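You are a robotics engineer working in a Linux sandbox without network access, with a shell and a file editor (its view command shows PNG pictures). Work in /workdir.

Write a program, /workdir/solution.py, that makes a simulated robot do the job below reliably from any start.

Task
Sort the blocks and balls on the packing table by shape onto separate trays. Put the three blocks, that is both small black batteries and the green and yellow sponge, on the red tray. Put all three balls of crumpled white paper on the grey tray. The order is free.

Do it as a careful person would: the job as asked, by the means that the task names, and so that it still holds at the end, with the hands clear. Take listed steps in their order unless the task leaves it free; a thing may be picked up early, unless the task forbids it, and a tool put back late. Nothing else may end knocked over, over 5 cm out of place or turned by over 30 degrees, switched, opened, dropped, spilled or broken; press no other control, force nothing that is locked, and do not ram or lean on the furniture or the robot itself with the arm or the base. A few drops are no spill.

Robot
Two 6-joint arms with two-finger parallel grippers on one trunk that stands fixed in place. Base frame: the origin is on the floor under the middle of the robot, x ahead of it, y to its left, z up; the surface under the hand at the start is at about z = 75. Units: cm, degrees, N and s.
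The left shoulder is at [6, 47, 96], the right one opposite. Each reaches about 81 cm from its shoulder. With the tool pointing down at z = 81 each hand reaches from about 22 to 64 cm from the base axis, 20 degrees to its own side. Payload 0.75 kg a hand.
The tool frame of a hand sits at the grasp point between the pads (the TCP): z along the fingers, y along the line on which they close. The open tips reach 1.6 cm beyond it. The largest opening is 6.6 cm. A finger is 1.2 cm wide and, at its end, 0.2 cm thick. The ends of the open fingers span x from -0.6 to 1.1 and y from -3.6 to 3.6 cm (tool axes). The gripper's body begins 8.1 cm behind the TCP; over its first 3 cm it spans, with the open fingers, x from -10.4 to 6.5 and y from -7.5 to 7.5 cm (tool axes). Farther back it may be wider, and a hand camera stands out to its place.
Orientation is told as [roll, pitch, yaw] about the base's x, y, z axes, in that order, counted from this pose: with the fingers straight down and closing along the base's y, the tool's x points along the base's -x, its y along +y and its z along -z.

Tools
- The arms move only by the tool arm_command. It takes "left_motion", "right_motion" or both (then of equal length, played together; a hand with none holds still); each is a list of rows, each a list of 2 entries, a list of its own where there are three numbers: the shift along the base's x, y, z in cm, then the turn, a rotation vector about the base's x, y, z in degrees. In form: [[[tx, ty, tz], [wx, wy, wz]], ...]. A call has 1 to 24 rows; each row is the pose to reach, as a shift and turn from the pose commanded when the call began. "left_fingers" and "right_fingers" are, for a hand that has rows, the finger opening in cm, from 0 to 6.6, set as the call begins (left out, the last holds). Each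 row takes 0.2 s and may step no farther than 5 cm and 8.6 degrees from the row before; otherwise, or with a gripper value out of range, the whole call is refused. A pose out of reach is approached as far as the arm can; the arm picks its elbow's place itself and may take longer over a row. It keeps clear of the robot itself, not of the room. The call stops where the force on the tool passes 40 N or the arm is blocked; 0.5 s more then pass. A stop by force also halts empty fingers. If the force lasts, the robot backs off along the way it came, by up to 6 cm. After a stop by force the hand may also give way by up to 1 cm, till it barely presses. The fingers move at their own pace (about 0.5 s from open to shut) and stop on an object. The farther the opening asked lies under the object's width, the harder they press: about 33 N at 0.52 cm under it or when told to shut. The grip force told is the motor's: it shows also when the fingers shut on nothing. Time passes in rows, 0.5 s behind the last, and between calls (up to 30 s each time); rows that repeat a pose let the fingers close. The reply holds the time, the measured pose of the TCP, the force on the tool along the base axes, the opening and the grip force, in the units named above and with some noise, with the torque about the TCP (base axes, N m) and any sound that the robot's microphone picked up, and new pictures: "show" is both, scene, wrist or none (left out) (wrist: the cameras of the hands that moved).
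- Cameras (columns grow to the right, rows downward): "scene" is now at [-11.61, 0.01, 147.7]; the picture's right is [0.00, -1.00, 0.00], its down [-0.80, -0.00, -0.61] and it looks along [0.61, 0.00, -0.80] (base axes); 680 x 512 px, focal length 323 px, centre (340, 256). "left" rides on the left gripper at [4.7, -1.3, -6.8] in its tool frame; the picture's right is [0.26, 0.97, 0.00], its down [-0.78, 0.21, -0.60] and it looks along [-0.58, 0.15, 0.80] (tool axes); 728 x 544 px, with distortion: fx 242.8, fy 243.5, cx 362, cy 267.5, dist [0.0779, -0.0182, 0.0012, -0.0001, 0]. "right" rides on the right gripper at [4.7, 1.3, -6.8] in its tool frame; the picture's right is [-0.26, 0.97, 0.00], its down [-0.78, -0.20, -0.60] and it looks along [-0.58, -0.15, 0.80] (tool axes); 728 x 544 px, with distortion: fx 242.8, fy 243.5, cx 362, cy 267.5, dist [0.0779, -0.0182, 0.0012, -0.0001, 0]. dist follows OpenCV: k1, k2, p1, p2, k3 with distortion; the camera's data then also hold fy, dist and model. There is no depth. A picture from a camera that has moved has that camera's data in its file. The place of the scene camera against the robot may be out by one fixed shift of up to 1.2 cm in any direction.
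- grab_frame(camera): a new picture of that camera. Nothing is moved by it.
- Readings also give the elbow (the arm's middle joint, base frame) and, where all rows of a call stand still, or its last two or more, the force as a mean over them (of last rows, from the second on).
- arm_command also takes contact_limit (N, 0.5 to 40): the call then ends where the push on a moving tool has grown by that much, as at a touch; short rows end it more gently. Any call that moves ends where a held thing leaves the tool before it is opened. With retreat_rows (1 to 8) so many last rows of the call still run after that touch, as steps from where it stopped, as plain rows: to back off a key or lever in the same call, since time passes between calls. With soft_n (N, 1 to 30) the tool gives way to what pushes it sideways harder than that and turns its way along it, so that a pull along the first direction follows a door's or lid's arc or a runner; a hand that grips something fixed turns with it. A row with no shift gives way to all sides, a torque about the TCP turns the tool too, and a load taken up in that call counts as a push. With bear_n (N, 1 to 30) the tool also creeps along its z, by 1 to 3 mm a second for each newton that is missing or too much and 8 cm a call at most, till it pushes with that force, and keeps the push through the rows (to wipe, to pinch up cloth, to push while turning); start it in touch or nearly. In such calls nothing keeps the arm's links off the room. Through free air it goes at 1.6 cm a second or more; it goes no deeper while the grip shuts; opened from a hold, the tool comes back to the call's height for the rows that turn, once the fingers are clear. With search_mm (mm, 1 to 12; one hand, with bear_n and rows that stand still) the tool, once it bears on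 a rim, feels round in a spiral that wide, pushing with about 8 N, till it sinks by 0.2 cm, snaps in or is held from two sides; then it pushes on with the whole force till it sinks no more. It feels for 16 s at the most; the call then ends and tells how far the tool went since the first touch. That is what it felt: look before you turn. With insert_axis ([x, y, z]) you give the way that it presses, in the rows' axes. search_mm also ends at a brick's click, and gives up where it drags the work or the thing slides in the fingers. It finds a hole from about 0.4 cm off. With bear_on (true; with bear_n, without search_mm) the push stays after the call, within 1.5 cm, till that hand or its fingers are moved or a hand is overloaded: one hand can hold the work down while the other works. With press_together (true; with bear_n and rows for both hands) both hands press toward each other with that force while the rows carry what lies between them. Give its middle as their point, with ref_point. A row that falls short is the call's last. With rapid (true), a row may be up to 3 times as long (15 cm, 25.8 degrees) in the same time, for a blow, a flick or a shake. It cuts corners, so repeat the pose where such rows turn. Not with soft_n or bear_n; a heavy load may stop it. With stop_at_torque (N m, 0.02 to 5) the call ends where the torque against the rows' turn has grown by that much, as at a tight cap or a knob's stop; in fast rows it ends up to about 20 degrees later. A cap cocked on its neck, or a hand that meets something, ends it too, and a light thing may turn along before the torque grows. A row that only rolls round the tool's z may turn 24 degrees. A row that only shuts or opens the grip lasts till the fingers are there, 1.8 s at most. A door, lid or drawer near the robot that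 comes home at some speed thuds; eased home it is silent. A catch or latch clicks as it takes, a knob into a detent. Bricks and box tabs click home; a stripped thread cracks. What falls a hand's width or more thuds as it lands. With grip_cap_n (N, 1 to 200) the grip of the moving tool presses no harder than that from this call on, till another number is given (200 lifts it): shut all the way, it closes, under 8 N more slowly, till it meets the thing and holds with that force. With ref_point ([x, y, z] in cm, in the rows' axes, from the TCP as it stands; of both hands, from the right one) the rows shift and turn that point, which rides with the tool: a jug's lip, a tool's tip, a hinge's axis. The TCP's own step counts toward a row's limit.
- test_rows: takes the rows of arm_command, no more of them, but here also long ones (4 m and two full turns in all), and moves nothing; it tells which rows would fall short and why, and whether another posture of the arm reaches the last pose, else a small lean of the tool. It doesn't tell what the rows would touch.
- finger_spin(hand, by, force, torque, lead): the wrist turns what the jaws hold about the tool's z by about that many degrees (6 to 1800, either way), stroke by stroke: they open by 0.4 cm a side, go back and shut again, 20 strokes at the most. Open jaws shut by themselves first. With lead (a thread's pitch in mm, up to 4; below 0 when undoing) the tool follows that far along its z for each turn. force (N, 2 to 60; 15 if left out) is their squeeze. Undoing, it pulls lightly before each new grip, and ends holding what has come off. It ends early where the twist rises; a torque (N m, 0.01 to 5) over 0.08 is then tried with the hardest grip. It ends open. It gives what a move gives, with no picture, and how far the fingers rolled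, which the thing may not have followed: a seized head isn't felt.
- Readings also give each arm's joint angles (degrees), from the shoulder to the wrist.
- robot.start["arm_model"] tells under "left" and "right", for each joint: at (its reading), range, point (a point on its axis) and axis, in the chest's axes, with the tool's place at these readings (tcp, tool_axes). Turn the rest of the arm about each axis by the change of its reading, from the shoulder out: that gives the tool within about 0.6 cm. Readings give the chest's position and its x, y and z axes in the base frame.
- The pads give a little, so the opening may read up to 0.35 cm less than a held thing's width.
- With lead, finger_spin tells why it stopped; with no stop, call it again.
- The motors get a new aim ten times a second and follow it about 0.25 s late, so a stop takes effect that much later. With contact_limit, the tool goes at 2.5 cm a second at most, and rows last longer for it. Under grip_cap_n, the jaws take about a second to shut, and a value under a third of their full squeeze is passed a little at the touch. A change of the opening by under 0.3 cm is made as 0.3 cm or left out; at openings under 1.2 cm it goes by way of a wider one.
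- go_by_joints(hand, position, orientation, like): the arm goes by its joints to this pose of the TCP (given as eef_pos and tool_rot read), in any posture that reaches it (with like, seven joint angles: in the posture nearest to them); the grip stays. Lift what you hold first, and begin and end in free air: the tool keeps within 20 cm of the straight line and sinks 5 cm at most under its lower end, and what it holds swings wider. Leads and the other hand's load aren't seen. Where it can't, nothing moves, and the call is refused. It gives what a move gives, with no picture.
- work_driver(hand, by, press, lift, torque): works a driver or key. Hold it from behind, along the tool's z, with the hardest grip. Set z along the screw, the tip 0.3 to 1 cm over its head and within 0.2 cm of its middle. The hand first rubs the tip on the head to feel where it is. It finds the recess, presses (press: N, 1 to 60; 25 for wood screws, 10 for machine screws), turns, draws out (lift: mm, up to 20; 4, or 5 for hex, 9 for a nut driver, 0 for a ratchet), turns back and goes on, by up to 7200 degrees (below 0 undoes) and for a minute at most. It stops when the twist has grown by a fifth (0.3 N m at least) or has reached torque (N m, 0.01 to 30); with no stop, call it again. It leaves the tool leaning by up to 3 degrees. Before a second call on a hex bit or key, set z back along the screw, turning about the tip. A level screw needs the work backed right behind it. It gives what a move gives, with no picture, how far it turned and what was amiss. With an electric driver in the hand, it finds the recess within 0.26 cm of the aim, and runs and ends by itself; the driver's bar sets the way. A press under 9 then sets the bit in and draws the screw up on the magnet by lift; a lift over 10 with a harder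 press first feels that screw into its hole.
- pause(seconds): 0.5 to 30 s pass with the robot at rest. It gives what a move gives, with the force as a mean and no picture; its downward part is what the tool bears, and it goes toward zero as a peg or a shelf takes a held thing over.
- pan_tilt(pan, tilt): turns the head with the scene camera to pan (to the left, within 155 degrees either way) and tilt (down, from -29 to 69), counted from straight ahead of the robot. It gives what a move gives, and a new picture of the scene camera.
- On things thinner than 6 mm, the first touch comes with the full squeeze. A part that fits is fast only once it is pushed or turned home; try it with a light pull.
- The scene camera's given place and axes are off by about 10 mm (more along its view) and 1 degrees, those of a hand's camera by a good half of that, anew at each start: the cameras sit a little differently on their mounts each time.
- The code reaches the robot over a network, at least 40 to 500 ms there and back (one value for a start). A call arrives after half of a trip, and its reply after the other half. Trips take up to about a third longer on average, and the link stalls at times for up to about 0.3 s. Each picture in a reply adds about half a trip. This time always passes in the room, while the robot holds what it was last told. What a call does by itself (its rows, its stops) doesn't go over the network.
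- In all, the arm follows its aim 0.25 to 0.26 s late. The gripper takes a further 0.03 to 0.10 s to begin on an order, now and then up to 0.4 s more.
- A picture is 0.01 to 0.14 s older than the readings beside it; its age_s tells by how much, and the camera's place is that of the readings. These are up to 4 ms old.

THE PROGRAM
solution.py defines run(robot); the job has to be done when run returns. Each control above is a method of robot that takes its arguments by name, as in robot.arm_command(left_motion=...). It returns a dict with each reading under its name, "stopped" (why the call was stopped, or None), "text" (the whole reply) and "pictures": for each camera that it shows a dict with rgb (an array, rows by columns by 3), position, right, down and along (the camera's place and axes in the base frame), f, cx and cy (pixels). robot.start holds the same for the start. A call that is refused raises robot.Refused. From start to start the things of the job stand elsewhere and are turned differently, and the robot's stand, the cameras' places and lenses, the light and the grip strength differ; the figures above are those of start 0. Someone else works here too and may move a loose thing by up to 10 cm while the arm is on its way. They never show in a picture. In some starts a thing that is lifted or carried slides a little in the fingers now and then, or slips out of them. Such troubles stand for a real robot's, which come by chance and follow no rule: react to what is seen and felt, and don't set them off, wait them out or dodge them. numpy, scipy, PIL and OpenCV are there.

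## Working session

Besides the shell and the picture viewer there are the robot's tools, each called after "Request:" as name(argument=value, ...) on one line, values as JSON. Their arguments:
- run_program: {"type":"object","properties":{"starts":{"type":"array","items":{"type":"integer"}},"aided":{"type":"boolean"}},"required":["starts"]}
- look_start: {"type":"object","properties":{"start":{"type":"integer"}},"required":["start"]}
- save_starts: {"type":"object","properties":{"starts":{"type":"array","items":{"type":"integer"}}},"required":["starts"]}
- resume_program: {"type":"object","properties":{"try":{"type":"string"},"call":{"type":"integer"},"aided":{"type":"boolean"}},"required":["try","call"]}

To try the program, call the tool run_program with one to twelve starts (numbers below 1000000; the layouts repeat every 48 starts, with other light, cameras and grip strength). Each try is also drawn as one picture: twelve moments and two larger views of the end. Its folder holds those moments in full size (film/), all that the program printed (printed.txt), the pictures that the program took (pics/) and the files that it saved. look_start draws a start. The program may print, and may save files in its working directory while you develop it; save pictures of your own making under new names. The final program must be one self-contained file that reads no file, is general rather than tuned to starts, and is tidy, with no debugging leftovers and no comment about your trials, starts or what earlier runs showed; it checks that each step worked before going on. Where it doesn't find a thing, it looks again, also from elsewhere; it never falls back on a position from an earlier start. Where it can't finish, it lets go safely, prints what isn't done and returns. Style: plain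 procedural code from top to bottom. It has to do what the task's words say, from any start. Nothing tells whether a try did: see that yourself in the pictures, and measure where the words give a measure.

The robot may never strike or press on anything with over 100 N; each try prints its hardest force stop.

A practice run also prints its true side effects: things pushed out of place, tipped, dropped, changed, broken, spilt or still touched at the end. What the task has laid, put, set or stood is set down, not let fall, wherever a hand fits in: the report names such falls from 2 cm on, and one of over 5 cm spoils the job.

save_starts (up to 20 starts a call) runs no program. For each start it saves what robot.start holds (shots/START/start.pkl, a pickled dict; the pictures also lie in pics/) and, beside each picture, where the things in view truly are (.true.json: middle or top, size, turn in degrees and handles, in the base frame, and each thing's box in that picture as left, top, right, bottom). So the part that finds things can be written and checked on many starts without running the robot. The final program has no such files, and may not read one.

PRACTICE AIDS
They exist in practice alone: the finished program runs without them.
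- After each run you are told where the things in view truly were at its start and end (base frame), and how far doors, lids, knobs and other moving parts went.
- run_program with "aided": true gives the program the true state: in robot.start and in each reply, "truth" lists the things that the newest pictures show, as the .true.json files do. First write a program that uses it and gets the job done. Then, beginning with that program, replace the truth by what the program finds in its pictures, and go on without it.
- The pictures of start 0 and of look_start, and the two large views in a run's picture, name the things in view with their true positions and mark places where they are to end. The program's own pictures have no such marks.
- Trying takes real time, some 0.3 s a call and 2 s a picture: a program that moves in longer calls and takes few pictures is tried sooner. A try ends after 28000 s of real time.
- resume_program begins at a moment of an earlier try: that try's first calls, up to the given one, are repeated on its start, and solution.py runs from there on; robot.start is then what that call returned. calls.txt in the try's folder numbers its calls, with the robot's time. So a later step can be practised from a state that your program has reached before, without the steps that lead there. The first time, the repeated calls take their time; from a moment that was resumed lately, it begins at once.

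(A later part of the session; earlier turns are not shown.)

```bash
cd /workdir && python3 dev/ev.py 047_start1004 047_start402 047_start417 047_start431 | cut -c1-200; grep -h REALIGN runs/047_start1004/trace.txt; grep -h ALIGN_SCENE runs/047_start1004/trace.txt | head -1;  tail -3 runs/047_start431/trace.txt | cut -c1-300
```

```text
== 047_start1004
49 battery[41.02,0.95]y-53 left NASTY grey tray grip [-53,6,0] put [47.1,22.3] [-134,4,0] s0.08 w3.97>3.97 s0.16 battery>47.5,22.4,76.5
84 battery[46.08,22.66]y-10 left via=('left',0) o0 0.1 grip [-10,0,0] put [29.5,-3] [-120,0,0] s-0.07 w4.16>4.14 s0.21 battery>30.3,-3.0,76.5
115 battery[28.43,-2.24]y64 left NASTY red tray grip [-116,12,0] put [46.4,1.4] [-57,14,0] s0.04 w3.95>3.95 s0.51 battery>46.0,1.7,76.5
146 battery[44.6,2.35]y-55 left via=('left',0) o0 0.5 grip [-55,10,0] put [29.5,-4.5] [-120,6,0] s0.04 w3.96>3.96 s0.09 battery>30.4,-4.2,76.5
177 battery[29.24,-3.53]y64 left NASTY grey tray grip [-116,2,0] put [48,24.2] [-165,2,0] s0.05 w3.96>3.96 s0.33 battery>48.4,24.1,76.5
184 battery[47.75,24.92]y7 left via=('left',0) o0 0.2 grip [7,0,0] put [29.5,-3] [-120,0,0] SIGHT! HOME_IN! TAKE!
215 battery[47.87,24.84]y4 left via=('left',0) o0 1 grip [184,0,0] put [29.5,-3] [-120,0,0] s0.06 w3.96>3.96 s0.4 battery>29.8,-3.8,76.5
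246 battery[28.98,-3.45]y64 right NASTY sponge grip [64,0,0] put [31.5,-37] [169,0,0] s0.07 w3.97>3.96 s0.08 battery>31.4,-36.8,76.5
275 battery[31.77,-37.25]y-8 right o0 0.6 grip [-8,8,0] put [56.4,-16.1] [18,10,0] s-0.1 w3.98>3.97 s0.04 battery>57.0,-15.4,76.9
295 battery[56.86,-14.81]y23 right NASTY red tray grip [23,12,0] put [45.2,-26] [-108,10,0] SIGHT! HOME_IN! TAKE!
== 047_start402
45 battery[23.54,-16.13]y14 right NASTY sponge grip [14,-6,0] put [28.7,-19.5] [38,0,0] s0.16 w3.97>3.97 s0.05 battery>28.4,-18.8,76.5
64 battery[27.73,-19.19]y41 right o0 0.3 grip [41,-2,0] put [44.9,-8.2] [46,0,0] s-0.06 w4.05>4.05 STOP#60stopped in row 5 (right hand): the held thing left the tool; CARRY! SET_DOWN! battery>25.3,-14
95 battery[25,-15.32]y53 left NASTY grey tray grip [233,32,10] put [36.2,21.6] [60,26,0] s0.58 w4.2>4.18 s0.03 battery>34.6,18.7,76.5
126 battery[33.97,17.56]y50 left o0 2 grip [230,16,0] put [45.2,-1.6] [-74,20,0] s0.1 w3.99>3.99 s0.15 battery>44.9,-0.9,76.9
157 battery[44.74,-1.1]y-80 right NASTY sponge grip [100,6,-10] put [28.9,-19.1] [161,4,0] s-0.13 w4.24>4.2 s0.09 battery>28.2,-18.4,76.5
189 battery[27.97,-18.77]y-23 right o0 0.2 grip [-23,0,0] put [45.3,-8] [45,0,0] s-0.02 w3.97>3.97 s0.14 battery>45.1,-7.5,76.9
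217 battery[45.29,-8.04]y45 right NASTY grey tray grip [45,16,0] put [36.8,13.2] [74,32,0] s-0.08 w3.95>3.95 s0.14 battery>36.8,15.0,76.5
246 battery[36.53,14.15]y72 left o0 2.6 grip [72,16,0] put [45.5,-1.2] [-45,18,0] s0.23 w3.97>3.97 s0.29 battery>45.8,-2.5,76.9
277 battery[45.94,-2.87]y-52 left NASTY red tray grip [-52,22,0] put [33.4,-10.3] [-59,22,0] s0.26 w4.03>4.01 s0.12 battery>33.0,-11.9,76.5
309 battery[33.35,-12.26]y-68 right o0 1.4 grip [-68,0,10] put [45.3,-8] [45,0,0] s-0.09 w4.22>4.2 s0.29 battery>45.0,-7.3,76.9
== 047_start417
44 battery[21.02,7.07]y-62 right NASTY sponge grip [118,24,20] put [35.8,-36] [-9,20,0] s0.35 w4.45>4.15 s0.06 battery>35.6,-35.5,76.5
73 battery[35.06,-34.58]y-17 right o0 0.1 grip [-17,0,0] put [45.3,-8] [45,0,0] s-0.03 w3.94>3.94 s0.06 battery>45.6,-8.2,76.9
105 battery[45.78,-8.03]y41 right NASTY sponge grip [41,2,0] put [33.6,-31.8] [67,2,0] s-0.15 w3.94>3.94 s0.01 battery>33.6,-31.8,76.5
135 battery[33.12,-31.32]y67 right o0 0.1 grip [67,0,0] put [44.9,-8.4] [45,0,0] s0.1 w3.94>3.94 s0.16 battery>45.4,-8.5,76.9
164 battery[45.68,-8.71]y44 right NASTY long ball grip [44,8,0] put [32.9,5.1] [27,10,0] s0.09 w3.94>3.94 s0.28 battery>32.8,5.1,76.5
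197 battery[32.71,5.04]y25 right o0 0.5 grip [25,10,0] put [47,-6.1] [45,8,0] s-0.06 w3.94>3.94 s0.08 battery>46.8,-6.2,76.9
226 battery[47.23,-6.42]y42 right NASTY grey tray grip [42,16,0] put [36,5.4] [11,20,0] s0.03 w3.94>3.94 s-0.03 battery>35.7,5.4,76.5
259 battery[35.9,5.44]y1 right o0 2.3 grip [1,8,10] put [46.5,-6.7] [45,6,0] s0.07 w4.22>4.11 s0.14 battery>45.2,-7.7,76.9 red>55.4,-10.0,75.3
288 battery[45.49,-7.93]y42 right NASTY sponge grip [42,2,0] put [36.1,-36.1] [-111,2,0] s0.08 w3.94>3.94 s0.04 battery>36.3,-35.8,76.5
316 battery[36.12,-35.78]y69 right o0 0.1 grip [69,0,0] put [45.6,-9.3] [44,0,0] s0.18 w3.94>3.94 s0.21 battery>45.8,-9.3,76.9
== 047_start431
27 battery[29.94,-23.37]y16 right NASTY red tray grip [16,0,0] put [43.3,-17] [170,0,0] SIGHT! HOME_IN! TAKE! battery>31.7,-16.2,76.5
58 battery[30.72,-16.45]y27 right NASTY red tray grip [27,0,0] put [42.5,-17.6] [24,0,0] s0.05 w3.94>3.94 s0.25 battery>42.6,-17.0,76.5
90 battery[42.3,-17.39]y26 right o0 0.3 grip [26,4,0] put [53.7,-14.6] [45,6,0] s-0.33 w3.97>3.97 s-0.3 battery>53.8,-14.4,76.9
REALIGN_SCENE ([-3.06, 3.24], [-3.72, 3.33], [30.16, -3.09])
REALIGN_SCENE ([-2.2, 2.62], [-3.06, 3.24], [30.16, -4.59])
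REALIGN_SCENE ([-2.38, 2.76], [-2.72, 3.0], [29.84, -3.24])
REALIGN_SCENE ([-3.62, 3.24], [-3.06, 3.24], [56.08, -15.84])
ALIGN_SCENE (True, [-4.38, 3.42])
  #89 r 8 [-5.6, -29.5, 6.2] {'right_fingers': 6.6} -> [32.89, -51.53, 103.2] [-0.0, 1.0, 0.0] F [1.0, 0.0, -8.0] w 6.56 0.1  
  #90 grab_frame {'camera': 'scene'}
SURVEY ({'red': [64.4, -10.0, -0.0], 'grey': [64.3, 11.6, -1.9]}, 10, 'todo', ['sponge[44.8, -29.81]y56 s4.0 v1.00 c75/5', 'battery[29.03, 7.46]y-84 s4.0 v0.97 c27/5', 'ball[34.83, 27.8]y51 s4.0 v0.98 c13/9', 'long ball[38.09, 16.88]y-3 s4.0 v1.00 c31/7', 'ball[42.64, 6.76]y6 s4.0 v0.95 c12/9'], 'do
```

```bash
cd /workdir && cat dev/build.sh && sh dev/build.sh final && wc solution.py && awk 'length>120' solution.py && cat solution.py | sed -n 1,420p
```

```text
cd /workdir; cat parts/0_head.py parts/a_camera.py parts/b_see.py parts/c_plan.py parts/d_move.py > dev/sol.py
if [ "$1" = final ]; then cp dev/sol.py solution.py; else sed '/ahead, aside, below = np.array/r dev/slide_line.txt' dev/sol.py > solution.py; cat dev/wrap.py >> solution.py; fi; python3 -m py_compile solution.py
 1265  8443 63989 solution.py
"""Sort the blocks onto the red tray and the paper balls onto the grey tray.

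Each round looks at the table with the scene camera, plans one transfer, homes in on
the thing with the hand's camera, and sets it down by feel. Units: cm, degrees, N.
"""
import contextlib
import itertools

import cv2
import numpy as np
from scipy import ndimage
from scipy.optimize import least_squares, minimize
from scipy.spatial.transform import Rotation

# The work. "round" is the radius of a thing's corners, "force" the grip to hold it with.
TABLE = 75.0
TRAYS = {"red": {"size": (34.0, 22.0), "top": 80.0, "round": 0.0},
         "grey": {"size": (24.0, 20.0), "top": 78.0, "round": 0.0}}
TRAY_FLOOR = 0.35
PER_TRAY = 3
KINDS = {"sponge": {"count": 1, "size": (9.0, 6.0), "top": 78.2, "round": 0.5, "tray": "red", "force": 8},
         "sponge on edge": {"count": 1, "size": (9.0, 3.2), "top": 81.3, "round": 0.5, "tray": "red", "force": 8},
         "battery": {"count": 2, "size": (7.0, 4.0), "top": 78.0, "round": 0.0, "tray": "red", "force": 20},
         "long ball": {"count": 1, "size": (9.0, 5.0), "top": 79.0, "round": 2.3, "tray": "grey", "force": 10},
         "ball": {"count": 2, "size": (5.5, 5.2), "top": 79.5, "round": 2.5, "tray": "grey", "force": 10}}

# The robot. Points of the hand are in tool axes, those of a finger from its inner face.
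HANDS = {"left": 1, "right": -1}
SHOULDER = np.array([6.0, 47.0, 96.0])
ARM_LENGTH, REACH, EASY_REACH, WRIST = 60.6, 59.0, 56.3, 20.0
DECK_EDGE, DECK_TOP = 18.0, 83.5
OPEN = 6.6
UP = np.array([0.0, 0.0, 1.0])
DOWN = np.diag([-1.0, 1.0, -1.0])
FINGER_EDGES = (((1.3, 1.29, -0.9), (0.8, 0.19, 1.6), 14),
                ((0.8, 0.0, 1.6), (-0.19, 0.0, 1.6), 5),
                ((-0.19, 0.0, 1.6), (-1.28, 0.3, -1.4), 14))
FINGER = np.vstack([np.linspace(*ends, 4) for ends in (
    ((-0.4, 0.2, 1.6), (-1.0, 1.0, -0.5)), ((-1.2, 1.2, -1.2), (-2.4, 2.0, -4.5)),
    ((0.9, 0.2, 1.6), (1.3, 1.1, -0.5)), ((1.6, 1.4, -1.3), (2.9, 2.1, -4.0)))])
BODY = np.array([(x, y, -6.8) for x in (-2.5, 2.5) for y in (-7.5, 7.5)]
                + [(x, y, z) for x, z in ((5.0, -6.7), (6.5, -7.7), (-10.4, -8.1), (-7.0, -8.1))
                   for y in (-2.0, 2.0)] + [(4.0, 0.0, -9.5)])

# The moves.
GRIP_HEIGHT = 77.5
CARRY_HEIGHT = 86.0
LOOK_BACK = 11.0
END_GRIP, SHALLOW_GRIP, RUN_UP, SKIM, SHOVE = 2.4, 3.3, 8.0, 1.4, 3.5
LEANS = np.arange(-10.0, 40.1, 2.0)
RELAY_COST = 3.0
TOO_COSTLY = 60.0
TRIES = 8
ROUNDS = 30


# ---------------------------------------------------------------- cameras

def camera_of(picture, mount=np.zeros(6)):
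    """A picture with its lens and pose. mount corrects the pose: a shift in cm
    and a turn in degrees, both along the camera's own axes."""
    axes = np.array([picture["right"], picture["down"], picture["along"]], float)
    fx, fy = picture["f"], picture.get("fy", picture["f"])
    return {"rgb": picture["rgb"],
            "lens": np.array([[fx, 0, picture["cx"]], [0, fy, picture["cy"]], [0, 0, 1.0]]),
            "dist": np.array(picture.get("dist", np.zeros(5)), float),
            "at": np.array(picture["position"], float) + mount[:3] @ axes,
            "axes": Rotation.from_rotvec(mount[3:], degrees=True).as_matrix() @ axes}


def project(cam, points):
    """Pixels of points (..., 3); far outside the picture for those out of view."""
    local = (np.asarray(points, float) - cam["at"]) @ cam["axes"].T
    depth = np.maximum(local[..., 2], 1e-3)
    x, y = local[..., 0] / depth, local[..., 1] / depth
    r2 = x * x + y * y
    k1, k2, p1, p2 = cam["dist"][:4]
    gain = 1 + k1 * r2 + k2 * r2 * r2
    bent = np.stack([x * gain + 2 * p1 * x * y + p2 * (r2 + 2 * x * x),
                     y * gain + 2 * p2 * x * y + p1 * (r2 + 2 * y * y)], -1)
    pixels = bent * np.diag(cam["lens"])[:2] + cam["lens"][:2, 2]
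    return np.where((r2 < 3.4)[..., None], pixels, -1000.0)


def sample(image, pixels):
    return ndimage.map_coordinates(image, [pixels[..., 1], pixels[..., 0]], order=1, mode="nearest")


def find_edges(image, pixels, normals, reach):
    """The steepest rise of the image along each normal."""
    steps = np.arange(-reach - 1, reach + 1.01, 0.25)
    profile = sample(image, pixels[:, None] + normals[:, None] * steps[:, None])
    rise = profile[:, 8:] - profile[:, :-8]
    return pixels + normals * steps[4:-4][rise.argmax(1)][:, None]


def finger_outline(cam, tcp, axes, opening=OPEN):
    """Pixels and outward normals along the outline of the fingers' ends."""
    pixels, normals = [], []
    for side in (1, -1):
        for start, end, count in FINGER_EDGES:
            line = np.linspace(start, end, count + 2)[1:-1] + [0, opening / 2, 0]
            seen = project(cam, tcp + (line * [1, side, 1]) @ axes.T)
            along = np.gradient(seen, axis=-2)
            along /= np.linalg.norm(along, axis=-1, keepdims=True) + 1e-9
            pixels.append(seen)
            normals.append(along[..., ::-1] * [-side, side])
    return np.concatenate(pixels, -2), np.concatenate(normals, -2)


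def fit_mount(pictures, tcp, axes):
    """How a hand's camera really sits on the hand, given the hand's pose in the first of some pictures.
    In their mean only the dark fingers stay sharp."""
    brightness = np.log(cv2.GaussianBlur(np.mean([picture["rgb"] for picture in pictures], (0, 3)), (0, 0), 1.0) + 30)

    def outline(mount):
        return finger_outline(camera_of(pictures[0], mount), tcp, axes)

    def contrast(pixels, normals, reach):
        step = sample(brightness, pixels + reach * normals) - sample(brightness, pixels - reach * normals)
        return np.clip(step, -1, 0.5).sum(-1)

    def refined(mount):
        for reach in (7, 5, 3):
            pixels, normals = outline(mount)
            edges = find_edges(brightness, pixels, normals, reach)
            mount = least_squares(lambda m: np.r_[((outline(m)[0] - edges) * normals).sum(1), m],
                                  mount, loss="cauchy", f_scale=0.8).x
        return mount

    cam, mounts = camera_of(pictures[0]), []
    for depth in np.arange(-3, 3.1, 0.5):
        shifts = at_height(grid(-2, 2, -2, 2, 0.12).reshape(-1, 2), depth)
        scores = contrast(*finger_outline({**cam, "at": cam["at"] + shifts[:, None] @ cam["axes"]}, tcp, axes), 4)
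        mounts.append((scores.max(), np.r_[shifts[scores.argmax()], 0, 0, 0]))
    mounts = [refined(mount) for _, mount in sorted(mounts, key=lambda pair: -pair[0])[:4]]
    return max(mounts, key=lambda mount: contrast(*outline(mount), 2))


def finger_mask(cam, tcp, axes, opening):
    """The pixels that the fingers, and the hand behind them, may cover."""
    height, width = cam["rgb"].shape[:2]
    mask = np.zeros((height, width), np.uint8)
    outlines = sorted(np.split(finger_outline(cam, tcp, axes, opening)[0], 2), key=lambda line: line[:, 0].mean())
    for outline, side in zip(outlines, (0, width)):
        foot = outline[-1] + 4 * (outline[-1] - outline[-8])
        polygon = np.vstack([outline, foot, (side, height + 200), (side, outline[0, 1] - 25)])
        cv2.fillPoly(mask, [polygon.round().astype(np.int32)], 1)
    return morph(mask, cv2.MORPH_DILATE, disc(3))


# ---------------------------------------------------------------- seeing

def heading(yaw):
    """Unit vectors along and across a yaw (or an array of them)."""
    cos, sin = np.cos(np.radians(yaw)), np.sin(np.radians(yaw))
    return np.stack([cos, sin], -1), np.stack([-sin, cos], -1)


def make_box(at, yaw, size, top):
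    """Trays, things and obstacles are all boxes that stand on the table."""
    return {"at": np.array(at, float), "yaw": yaw, "size": size, "top": top, "round": 0.0}


def box_distance(points, box):
    """Signed distance of points (..., 2) from a box's outline."""
    offset = points - box["at"]
    along, across = (np.abs(offset[..., 0] * axis[..., 0] + offset[..., 1] * axis[..., 1]) - size / 2 + box["round"]
                     for axis, size in zip(heading(box["yaw"]), box["size"]))
    outside = np.hypot(np.maximum(along, 0), np.maximum(across, 0))
    return outside + np.minimum(np.maximum(along, across), 0) - box["round"]


def box_corners(middle, yaw, size, heights):
    along, across = heading(yaw)
    return np.array([[*(middle + i * size[0] / 2 * along + j * size[1] / 2 * across), z]
                     for i in (-1, 1) for j in (-1, 1) for z in heights])


def grid(x0, x1, y0, y1, cell):
    return np.stack(np.meshgrid(np.arange(x0, x1, cell), np.arange(y0, y1, cell), indexing="ij"), -1)


def at_height(xy, z):
    return np.concatenate([xy, np.full(np.shape(xy)[:-1] + (1,), z)], -1)


def disc(radius):
    return cv2.getStructuringElement(cv2.MORPH_ELLIPSE, (2 * int(round(radius)) + 1,) * 2)


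def morph(mask, operation, kernel):
    return cv2.morphologyEx(mask.astype(np.uint8), operation, kernel) > 0


def top_view(cam, image, cells, z):
    """The image as it falls on the cells at height z; zero where they are out of view."""
    pixels = project(cam, at_height(cells, z)).astype(np.float32)
    return cv2.remap(image.astype(np.float32), pixels, None, cv2.INTER_LINEAR)


def add_colours(cam, blur, clear=None):
    """Adds to a camera its clear pixels and three log-colour planes, counted from the wood of
    the table so that light and colour cast drop out: warm (red against blue), green and light."""
    rgb = cv2.GaussianBlur(cam["rgb"].astype(np.float32), (0, 0), blur) + 0.7
    red, green, blue = np.log(rgb).transpose(2, 0, 1)
    colours = np.dstack([red - blue, green - (red + blue) / 2, np.log(rgb.mean(2))])
    cam["clear"] = np.ones(red.shape, bool) if clear is None else clear
    table = grid(22, 62, -55, 45, 0.5)
    seen = top_view(cam, colours, table, TABLE)[top_view(cam, cam["clear"], table, TABLE) > 0.99]
    wood = seen[(seen[:, 0] > 0.25) & (np.abs(seen[:, 1] - 0.1) < 0.14)]
    cam["colours"] = colours - (np.median(wood, 0) if len(wood) > 30 else [0.56, 0.11, 4.4])
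    return cam


def cell_size(cells):
    return cells[1, 0, 0] - cells[0, 0, 0]


def on_level(cam, points, level):
    """Where the camera's rays through the points meet a level."""
    return cam["at"][:2] + (points[:, :2] - cam["at"][:2]) * (cam["at"][2] - level) / (cam["at"][2] - points[:, 2:])


def cover(cam, cells, level, points):
    """How far each cell of a top view lies within the outline of a convex body, from 0 to 1."""
    corners = (on_level(cam, points, level) - cells[0, 0])[:, ::-1] / cell_size(cells)
    hull = cv2.convexHull(np.clip(corners * 16, -1e6, 1e6).astype(np.int32))
    return cv2.fillConvexPoly(np.zeros(cells.shape[:2], np.uint8), hull, 255, cv2.LINE_AA, 4) / np.float32(255)


def body_of(thing):
    """Points of a tray's or thing's body, or of its upper layer if it has one, and of its upper face."""
    at, yaw, top = thing["at"], thing["yaw"], thing["top"]
    if thing["round"] < 2:
        return [box_corners(at, yaw, thing["size"], z) for z in ([top - thing.get("layer", top - TABLE), top], [top])]
    turn, rise = np.meshgrid(np.radians(np.arange(0, 360, 20)), np.radians([-25, 0, 25, 50, 75]))
    ring = np.c_[(np.cos(turn) * np.cos(rise)).ravel(), (np.sin(turn) * np.cos(rise)).ravel()]
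    points = np.c_[at + (ring * thing["size"] / 2) @ np.array(heading(yaw)),
                   TABLE + (top - TABLE) * (1 + np.sin(rise).ravel()) / 2]
    return points, points


def fit_body(cam, cells, level, thing, own, ground, stiffness, walls, afloat=False):
    """Shifts and turns a tray or thing, and if afloat also lifts it, until it covers the cells of its own colour and
    none of the ground. Cells that are neither may hide it. walls tells how much these two count on its walls,
    which may mirror the ground. Returns it with the areas that speak for and against it."""
    cell, lever = cell_size(cells), np.radians(thing["size"][0] / 2)
    masks = [cv2.GaussianBlur(mask.astype(np.float32), (0, 0), 0.3 / cell) * cell ** 2 for mask in (own, ground)]

    def changed(change):
        return {**thing, "at": thing["at"] + change[:2], "yaw": thing["yaw"] + change[2] / lever,
                "top": thing["top"] + change[3:].sum()}

    def areas(change):
        body, face = (cover(cam, cells, level, points) for points in body_of(changed(change)))
        return [share * np.vdot(mask, body) + (1 - share) * np.vdot(mask, face) for mask, share in zip(masks, walls)]

    def misfit(change):
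        covered, clash = areas(change)
        return clash - covered + stiffness * np.linalg.norm(change)

    change = np.zeros(3 + afloat)
    for reach in (2.0, -0.6):
        simplex = change + reach * np.eye(len(change) + 1, len(change), -1)
        change = minimize(misfit, change, method="Nelder-Mead",
                          options={"initial_simplex": simplex, "xatol": 0.02, "fatol": 0.02}).x
    covered, clash = areas(change)
    return {**changed(change), "covered": covered, "clash": clash + masks[0].sum() - covered}


def tray_colour(colours, name):
    warm, green, light = np.moveaxis(colours, -1, 0)
    if name == "red":
        return (green < -0.23) & (warm > -0.1) & (light > -2.5)
    return (warm < -0.42) & (warm > -0.8) & (np.abs(green + 0.08) < 0.08) & (light > -0.9)


def wood_colour(colours):
    warm, green, light = np.moveaxis(colours, -1, 0)
    return (warm > -0.22) & (np.abs(green) < 0.12) & (light > -1.2)


def paleness(colours):
    """How much cooler than the wood a colour is. The table's own light warms whatever lies in shadow."""
    return -colours[..., 0] - 0.17 * np.clip(colours[..., 2], -1.2, 0.4)


def scourer_colour(colours):
    """Green against red tells the sponge's top from the wood, in gloss and shadow too. The darker
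    a pixel, the greener it has to be, as grain tints black things."""
    warm, green, light = np.moveaxis(colours, -1, 0)
    return (green - warm / 2 > 0.26) & (green > -0.025 + 0.15 * np.maximum(-1 - light, 0))


def fit_sponge(cam, sponge, near):
    """Follows the sponge from where it was last seen, mainly by its part near a place. Its apparent size tells
    its height against the hand."""
    (x, y), level = sponge["at"], sponge["top"]
    cells = grid(x - 9, x + 9, y - 9, y + 9, 0.06)
    colours = top_view(cam, cam["colours"], cells, level)
    weight = (top_view(cam, cam["clear"], cells, level) > 0.99) * np.where(colours[..., 2] > -2.8, 1, 0.4)
    weight /= 1 + (np.linalg.norm(cells - near, axis=-1) / 6) ** 4
    own = scourer_colour(colours)
    return fit_body(cam, cells, level, {**sponge, "layer": 0.8}, own * weight, ~own * weight, 0.02, (1, 1), afloat=True)


def fit_tray(cam, tray, near, radius, spare=0.0):
    """Fits a tray to what a camera shows of it, mainly within a radius of a place. Where
    a thing lies at that place, its colour is not taken for the tray's within the distance to spare."""
    (x, y), level = tray["at"], tray["top"]
    cells = grid(x - 28, x + 26, y - 22, y + 22, 0.2)
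    colours = top_view(cam, cam["colours"], cells, level)
    clear = top_view(cam, cam["clear"], cells, level) > 0.99
    distance = np.linalg.norm(cells - near, axis=-1)
    weight = clear / (1 + (distance / radius) ** 4)
    own, ground = tray_colour(colours, tray["name"]) & clear & (distance >= spare), wood_colour(colours)
    depth = -box_distance(cells, tray)
    if tray["name"] == "red":
        ground |= tray_colour(colours, "grey") & (depth < 3) & (colours[..., 2] < 0.4)
    else:
        if (own & (depth > 3)).any():
            own &= colours[..., 2] < np.median(colours[own & (depth > 3), 2]) + 0.25
        own = morph(own, cv2.MORPH_OPEN, disc(2))
        ground |= (np.abs(colours[..., 1] + 0.03) > 0.2) & (colours[..., 2] > -1.2) & (depth < 3)
    return fit_body(cam, cells, level, tray, own * weight, ground * weight, 0.3, (0.7, 0.7))


def find_trays(cam):
    """Both trays, or None. Each is the patch of its colour and size that stands out best from what
    lies around it; the grey one is sought just left of the red one, as the scale and the mailer are grey too."""
    cell, trays = 0.5, {}
    cells = grid(15, 105, -65, 65, cell)
    for name, tray in TRAYS.items():
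        mask = tray_colour(top_view(cam, cam["colours"], cells, tray["top"]), name).astype(float)
        size = np.array(tray["size"]) / cell
        inside, around = (ndimage.uniform_filter(mask, window.astype(int)) for window in (size, size + 8))
        score = inside * size.prod() * 2.5 - around * (size + 8).prod() * 1.5
        if trays:
            offset = cells - trays["red"]["at"]
            score[(np.linalg.norm(offset, axis=-1) > 40) | (offset[..., 1] < 0)] = -np.inf
        best = np.unravel_index(score.argmax(), score.shape)
        if inside[best] < 0.5:
            return None
        trays[name] = fit_tray(cam, {"name": name, "at": cells[best], "yaw": 0.0, **tray},
                               cells[best] - [tray["size"][0] / 2, 0], 18.0)
    return trays


def separate(mask, cell):
    """The blobs of a mask, with those that touch at a waist taken apart."""
    labels, count = ndimage.label(mask)
    for label in range(1, count + 1):
        blob = labels == label
        if blob.sum() * cell ** 2 < 6:
            continue
        depth = ndimage.distance_transform_edt(blob) * cell
        for waist in (0.8, 1.1, 1.4, 1.7, 2.0, 2.3):
            cores, number = ndimage.label(depth > waist)
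            deep = [i for i in range(1, number + 1) if depth[cores == i].max() > max(waist + 0.3, 1.5)]
            if len(deep) > 1:
                nearest = np.argmin([ndimage.distance_transform_edt(cores != i) for i in deep], 0)
                yield from (blob & (nearest == i) for i in range(len(deep)))
                break
        else:
            yield blob


def measure(points):
    """Middle, yaw, length and width of a set of points, taken across its narrowest way."""
    hull = cv2.convexHull(points.astype(np.float32))[:, 0].astype(float)
    yaws = np.arange(-90, 90, 0.5)
    yaw = yaws[np.ptp(hull @ heading(yaws)[1].T, axis=0).argmin()]
    axes = np.array(heading(yaw))
    local = hull @ axes.T
    return (local.max(0) + local.min(0)) / 2 @ axes, yaw, *np.ptp(local, axis=0)


def identify(cam, cells, level, blob, colours, ground, kinds, known):
    """Which of the kinds a blob of the top view shows, and where it lies; None if it has no thing's size.
    Shape and colour decide, and so does what is known to lie there or elsewhere, as far as that was sure."""
    cell = cell_size(cells)
    middle, yaw, length, width = measure(cells[blob])
    area = blob.sum() * cell ** 2
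    least, longest = (20, 20) if "sponge" in kinds else (10, 14)
    if not (least < area < 100 and length < longest and 2 < width < 11):
        return None
    crop = tuple(slice(max(int(i.min() - 4 / cell), 0), int(i.max() + 4 / cell)) for i in np.nonzero(blob))
    cells, blob, colours, ground = cells[crop], blob[crop], colours[crop], ground[crop]
    core = morph(blob, cv2.MORPH_ERODE, disc(0.4 / cell))
    around = morph(blob, cv2.MORPH_DILATE, disc(3 / cell)) & ~morph(blob, cv2.MORPH_DILATE, disc(1 / cell)) & ground
    _, green, light = np.median(colours[core], 0)
    hints = {"battery": -200 * (green + 0.085) - 6 * (light - (np.median(colours[around, 2]) if around.any() else 0)),
             "sponge": 20 * max(scourer_colour(colours[blob]).mean() - 0.35, 0)}
    # Gloss on the wood beside a plain thing is pale too, but less so.
    own = blob if "sponge" in kinds else blob * np.clip(5 * paleness(colours) - 1.1, 0, 1)
    fits, scores = [], np.zeros(len(kinds))
    for i, kind in enumerate(kinds):
        olds = [old for old in known if old["kind"] == kind]
        here = same_place({"at": middle}, olds, 3.5) or {"yaw": yaw, "sure": 0.0}
        rivals = sorted((old["sure"] for old in olds if old is not here), reverse=True)[KINDS[kind]["count"] - 1:]
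        guesses = [{"kind": kind, "at": middle, "yaw": guess, **KINDS[kind]} for guess in {yaw, here["yaw"]}]
        fits.append(min((fit_body(cam, cells, level, guess, own, ground, 0.1, (1, 0)) for guess in guesses),
                        key=lambda fit: fit["clash"]))
        scores[i] = hints.get(kind, 0) - 16.5 * fits[i]["clash"] / area + here["sure"] - max(rivals, default=0)
    ranked = np.sort(np.r_[scores, scores.max() - 4])
    best = fits[scores.argmax()]
    body = cover(cam, cells, level, body_of(best)[0])
    return {**best, "sure": ranked[-1] - ranked[-2], "shown": (body * (blob | ground)).sum() / max(body.sum(), 1)}


def off_table(cells, wood):
    """The cells before the table's front edge, where the floor shows. A hidden edge is taken to run on sideways."""
    labels, _ = ndimage.label(morph(wood, cv2.MORPH_OPEN, disc(0.5 / cell_size(cells))))
    wood = (np.bincount(labels.ravel())[labels] * cell_size(cells) ** 2 > 15) & (labels > 0)
    if not wood.any():
        return wood
    points = np.argwhere(wood)
    points = np.vstack([points, points[0] + [(100, -1000), (100, 1000)]])
    table = cv2.fillConvexPoly(np.zeros(wood.shape, np.uint8), cv2.convexHull(points[:, ::-1].astype(np.int32)), 1)
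```

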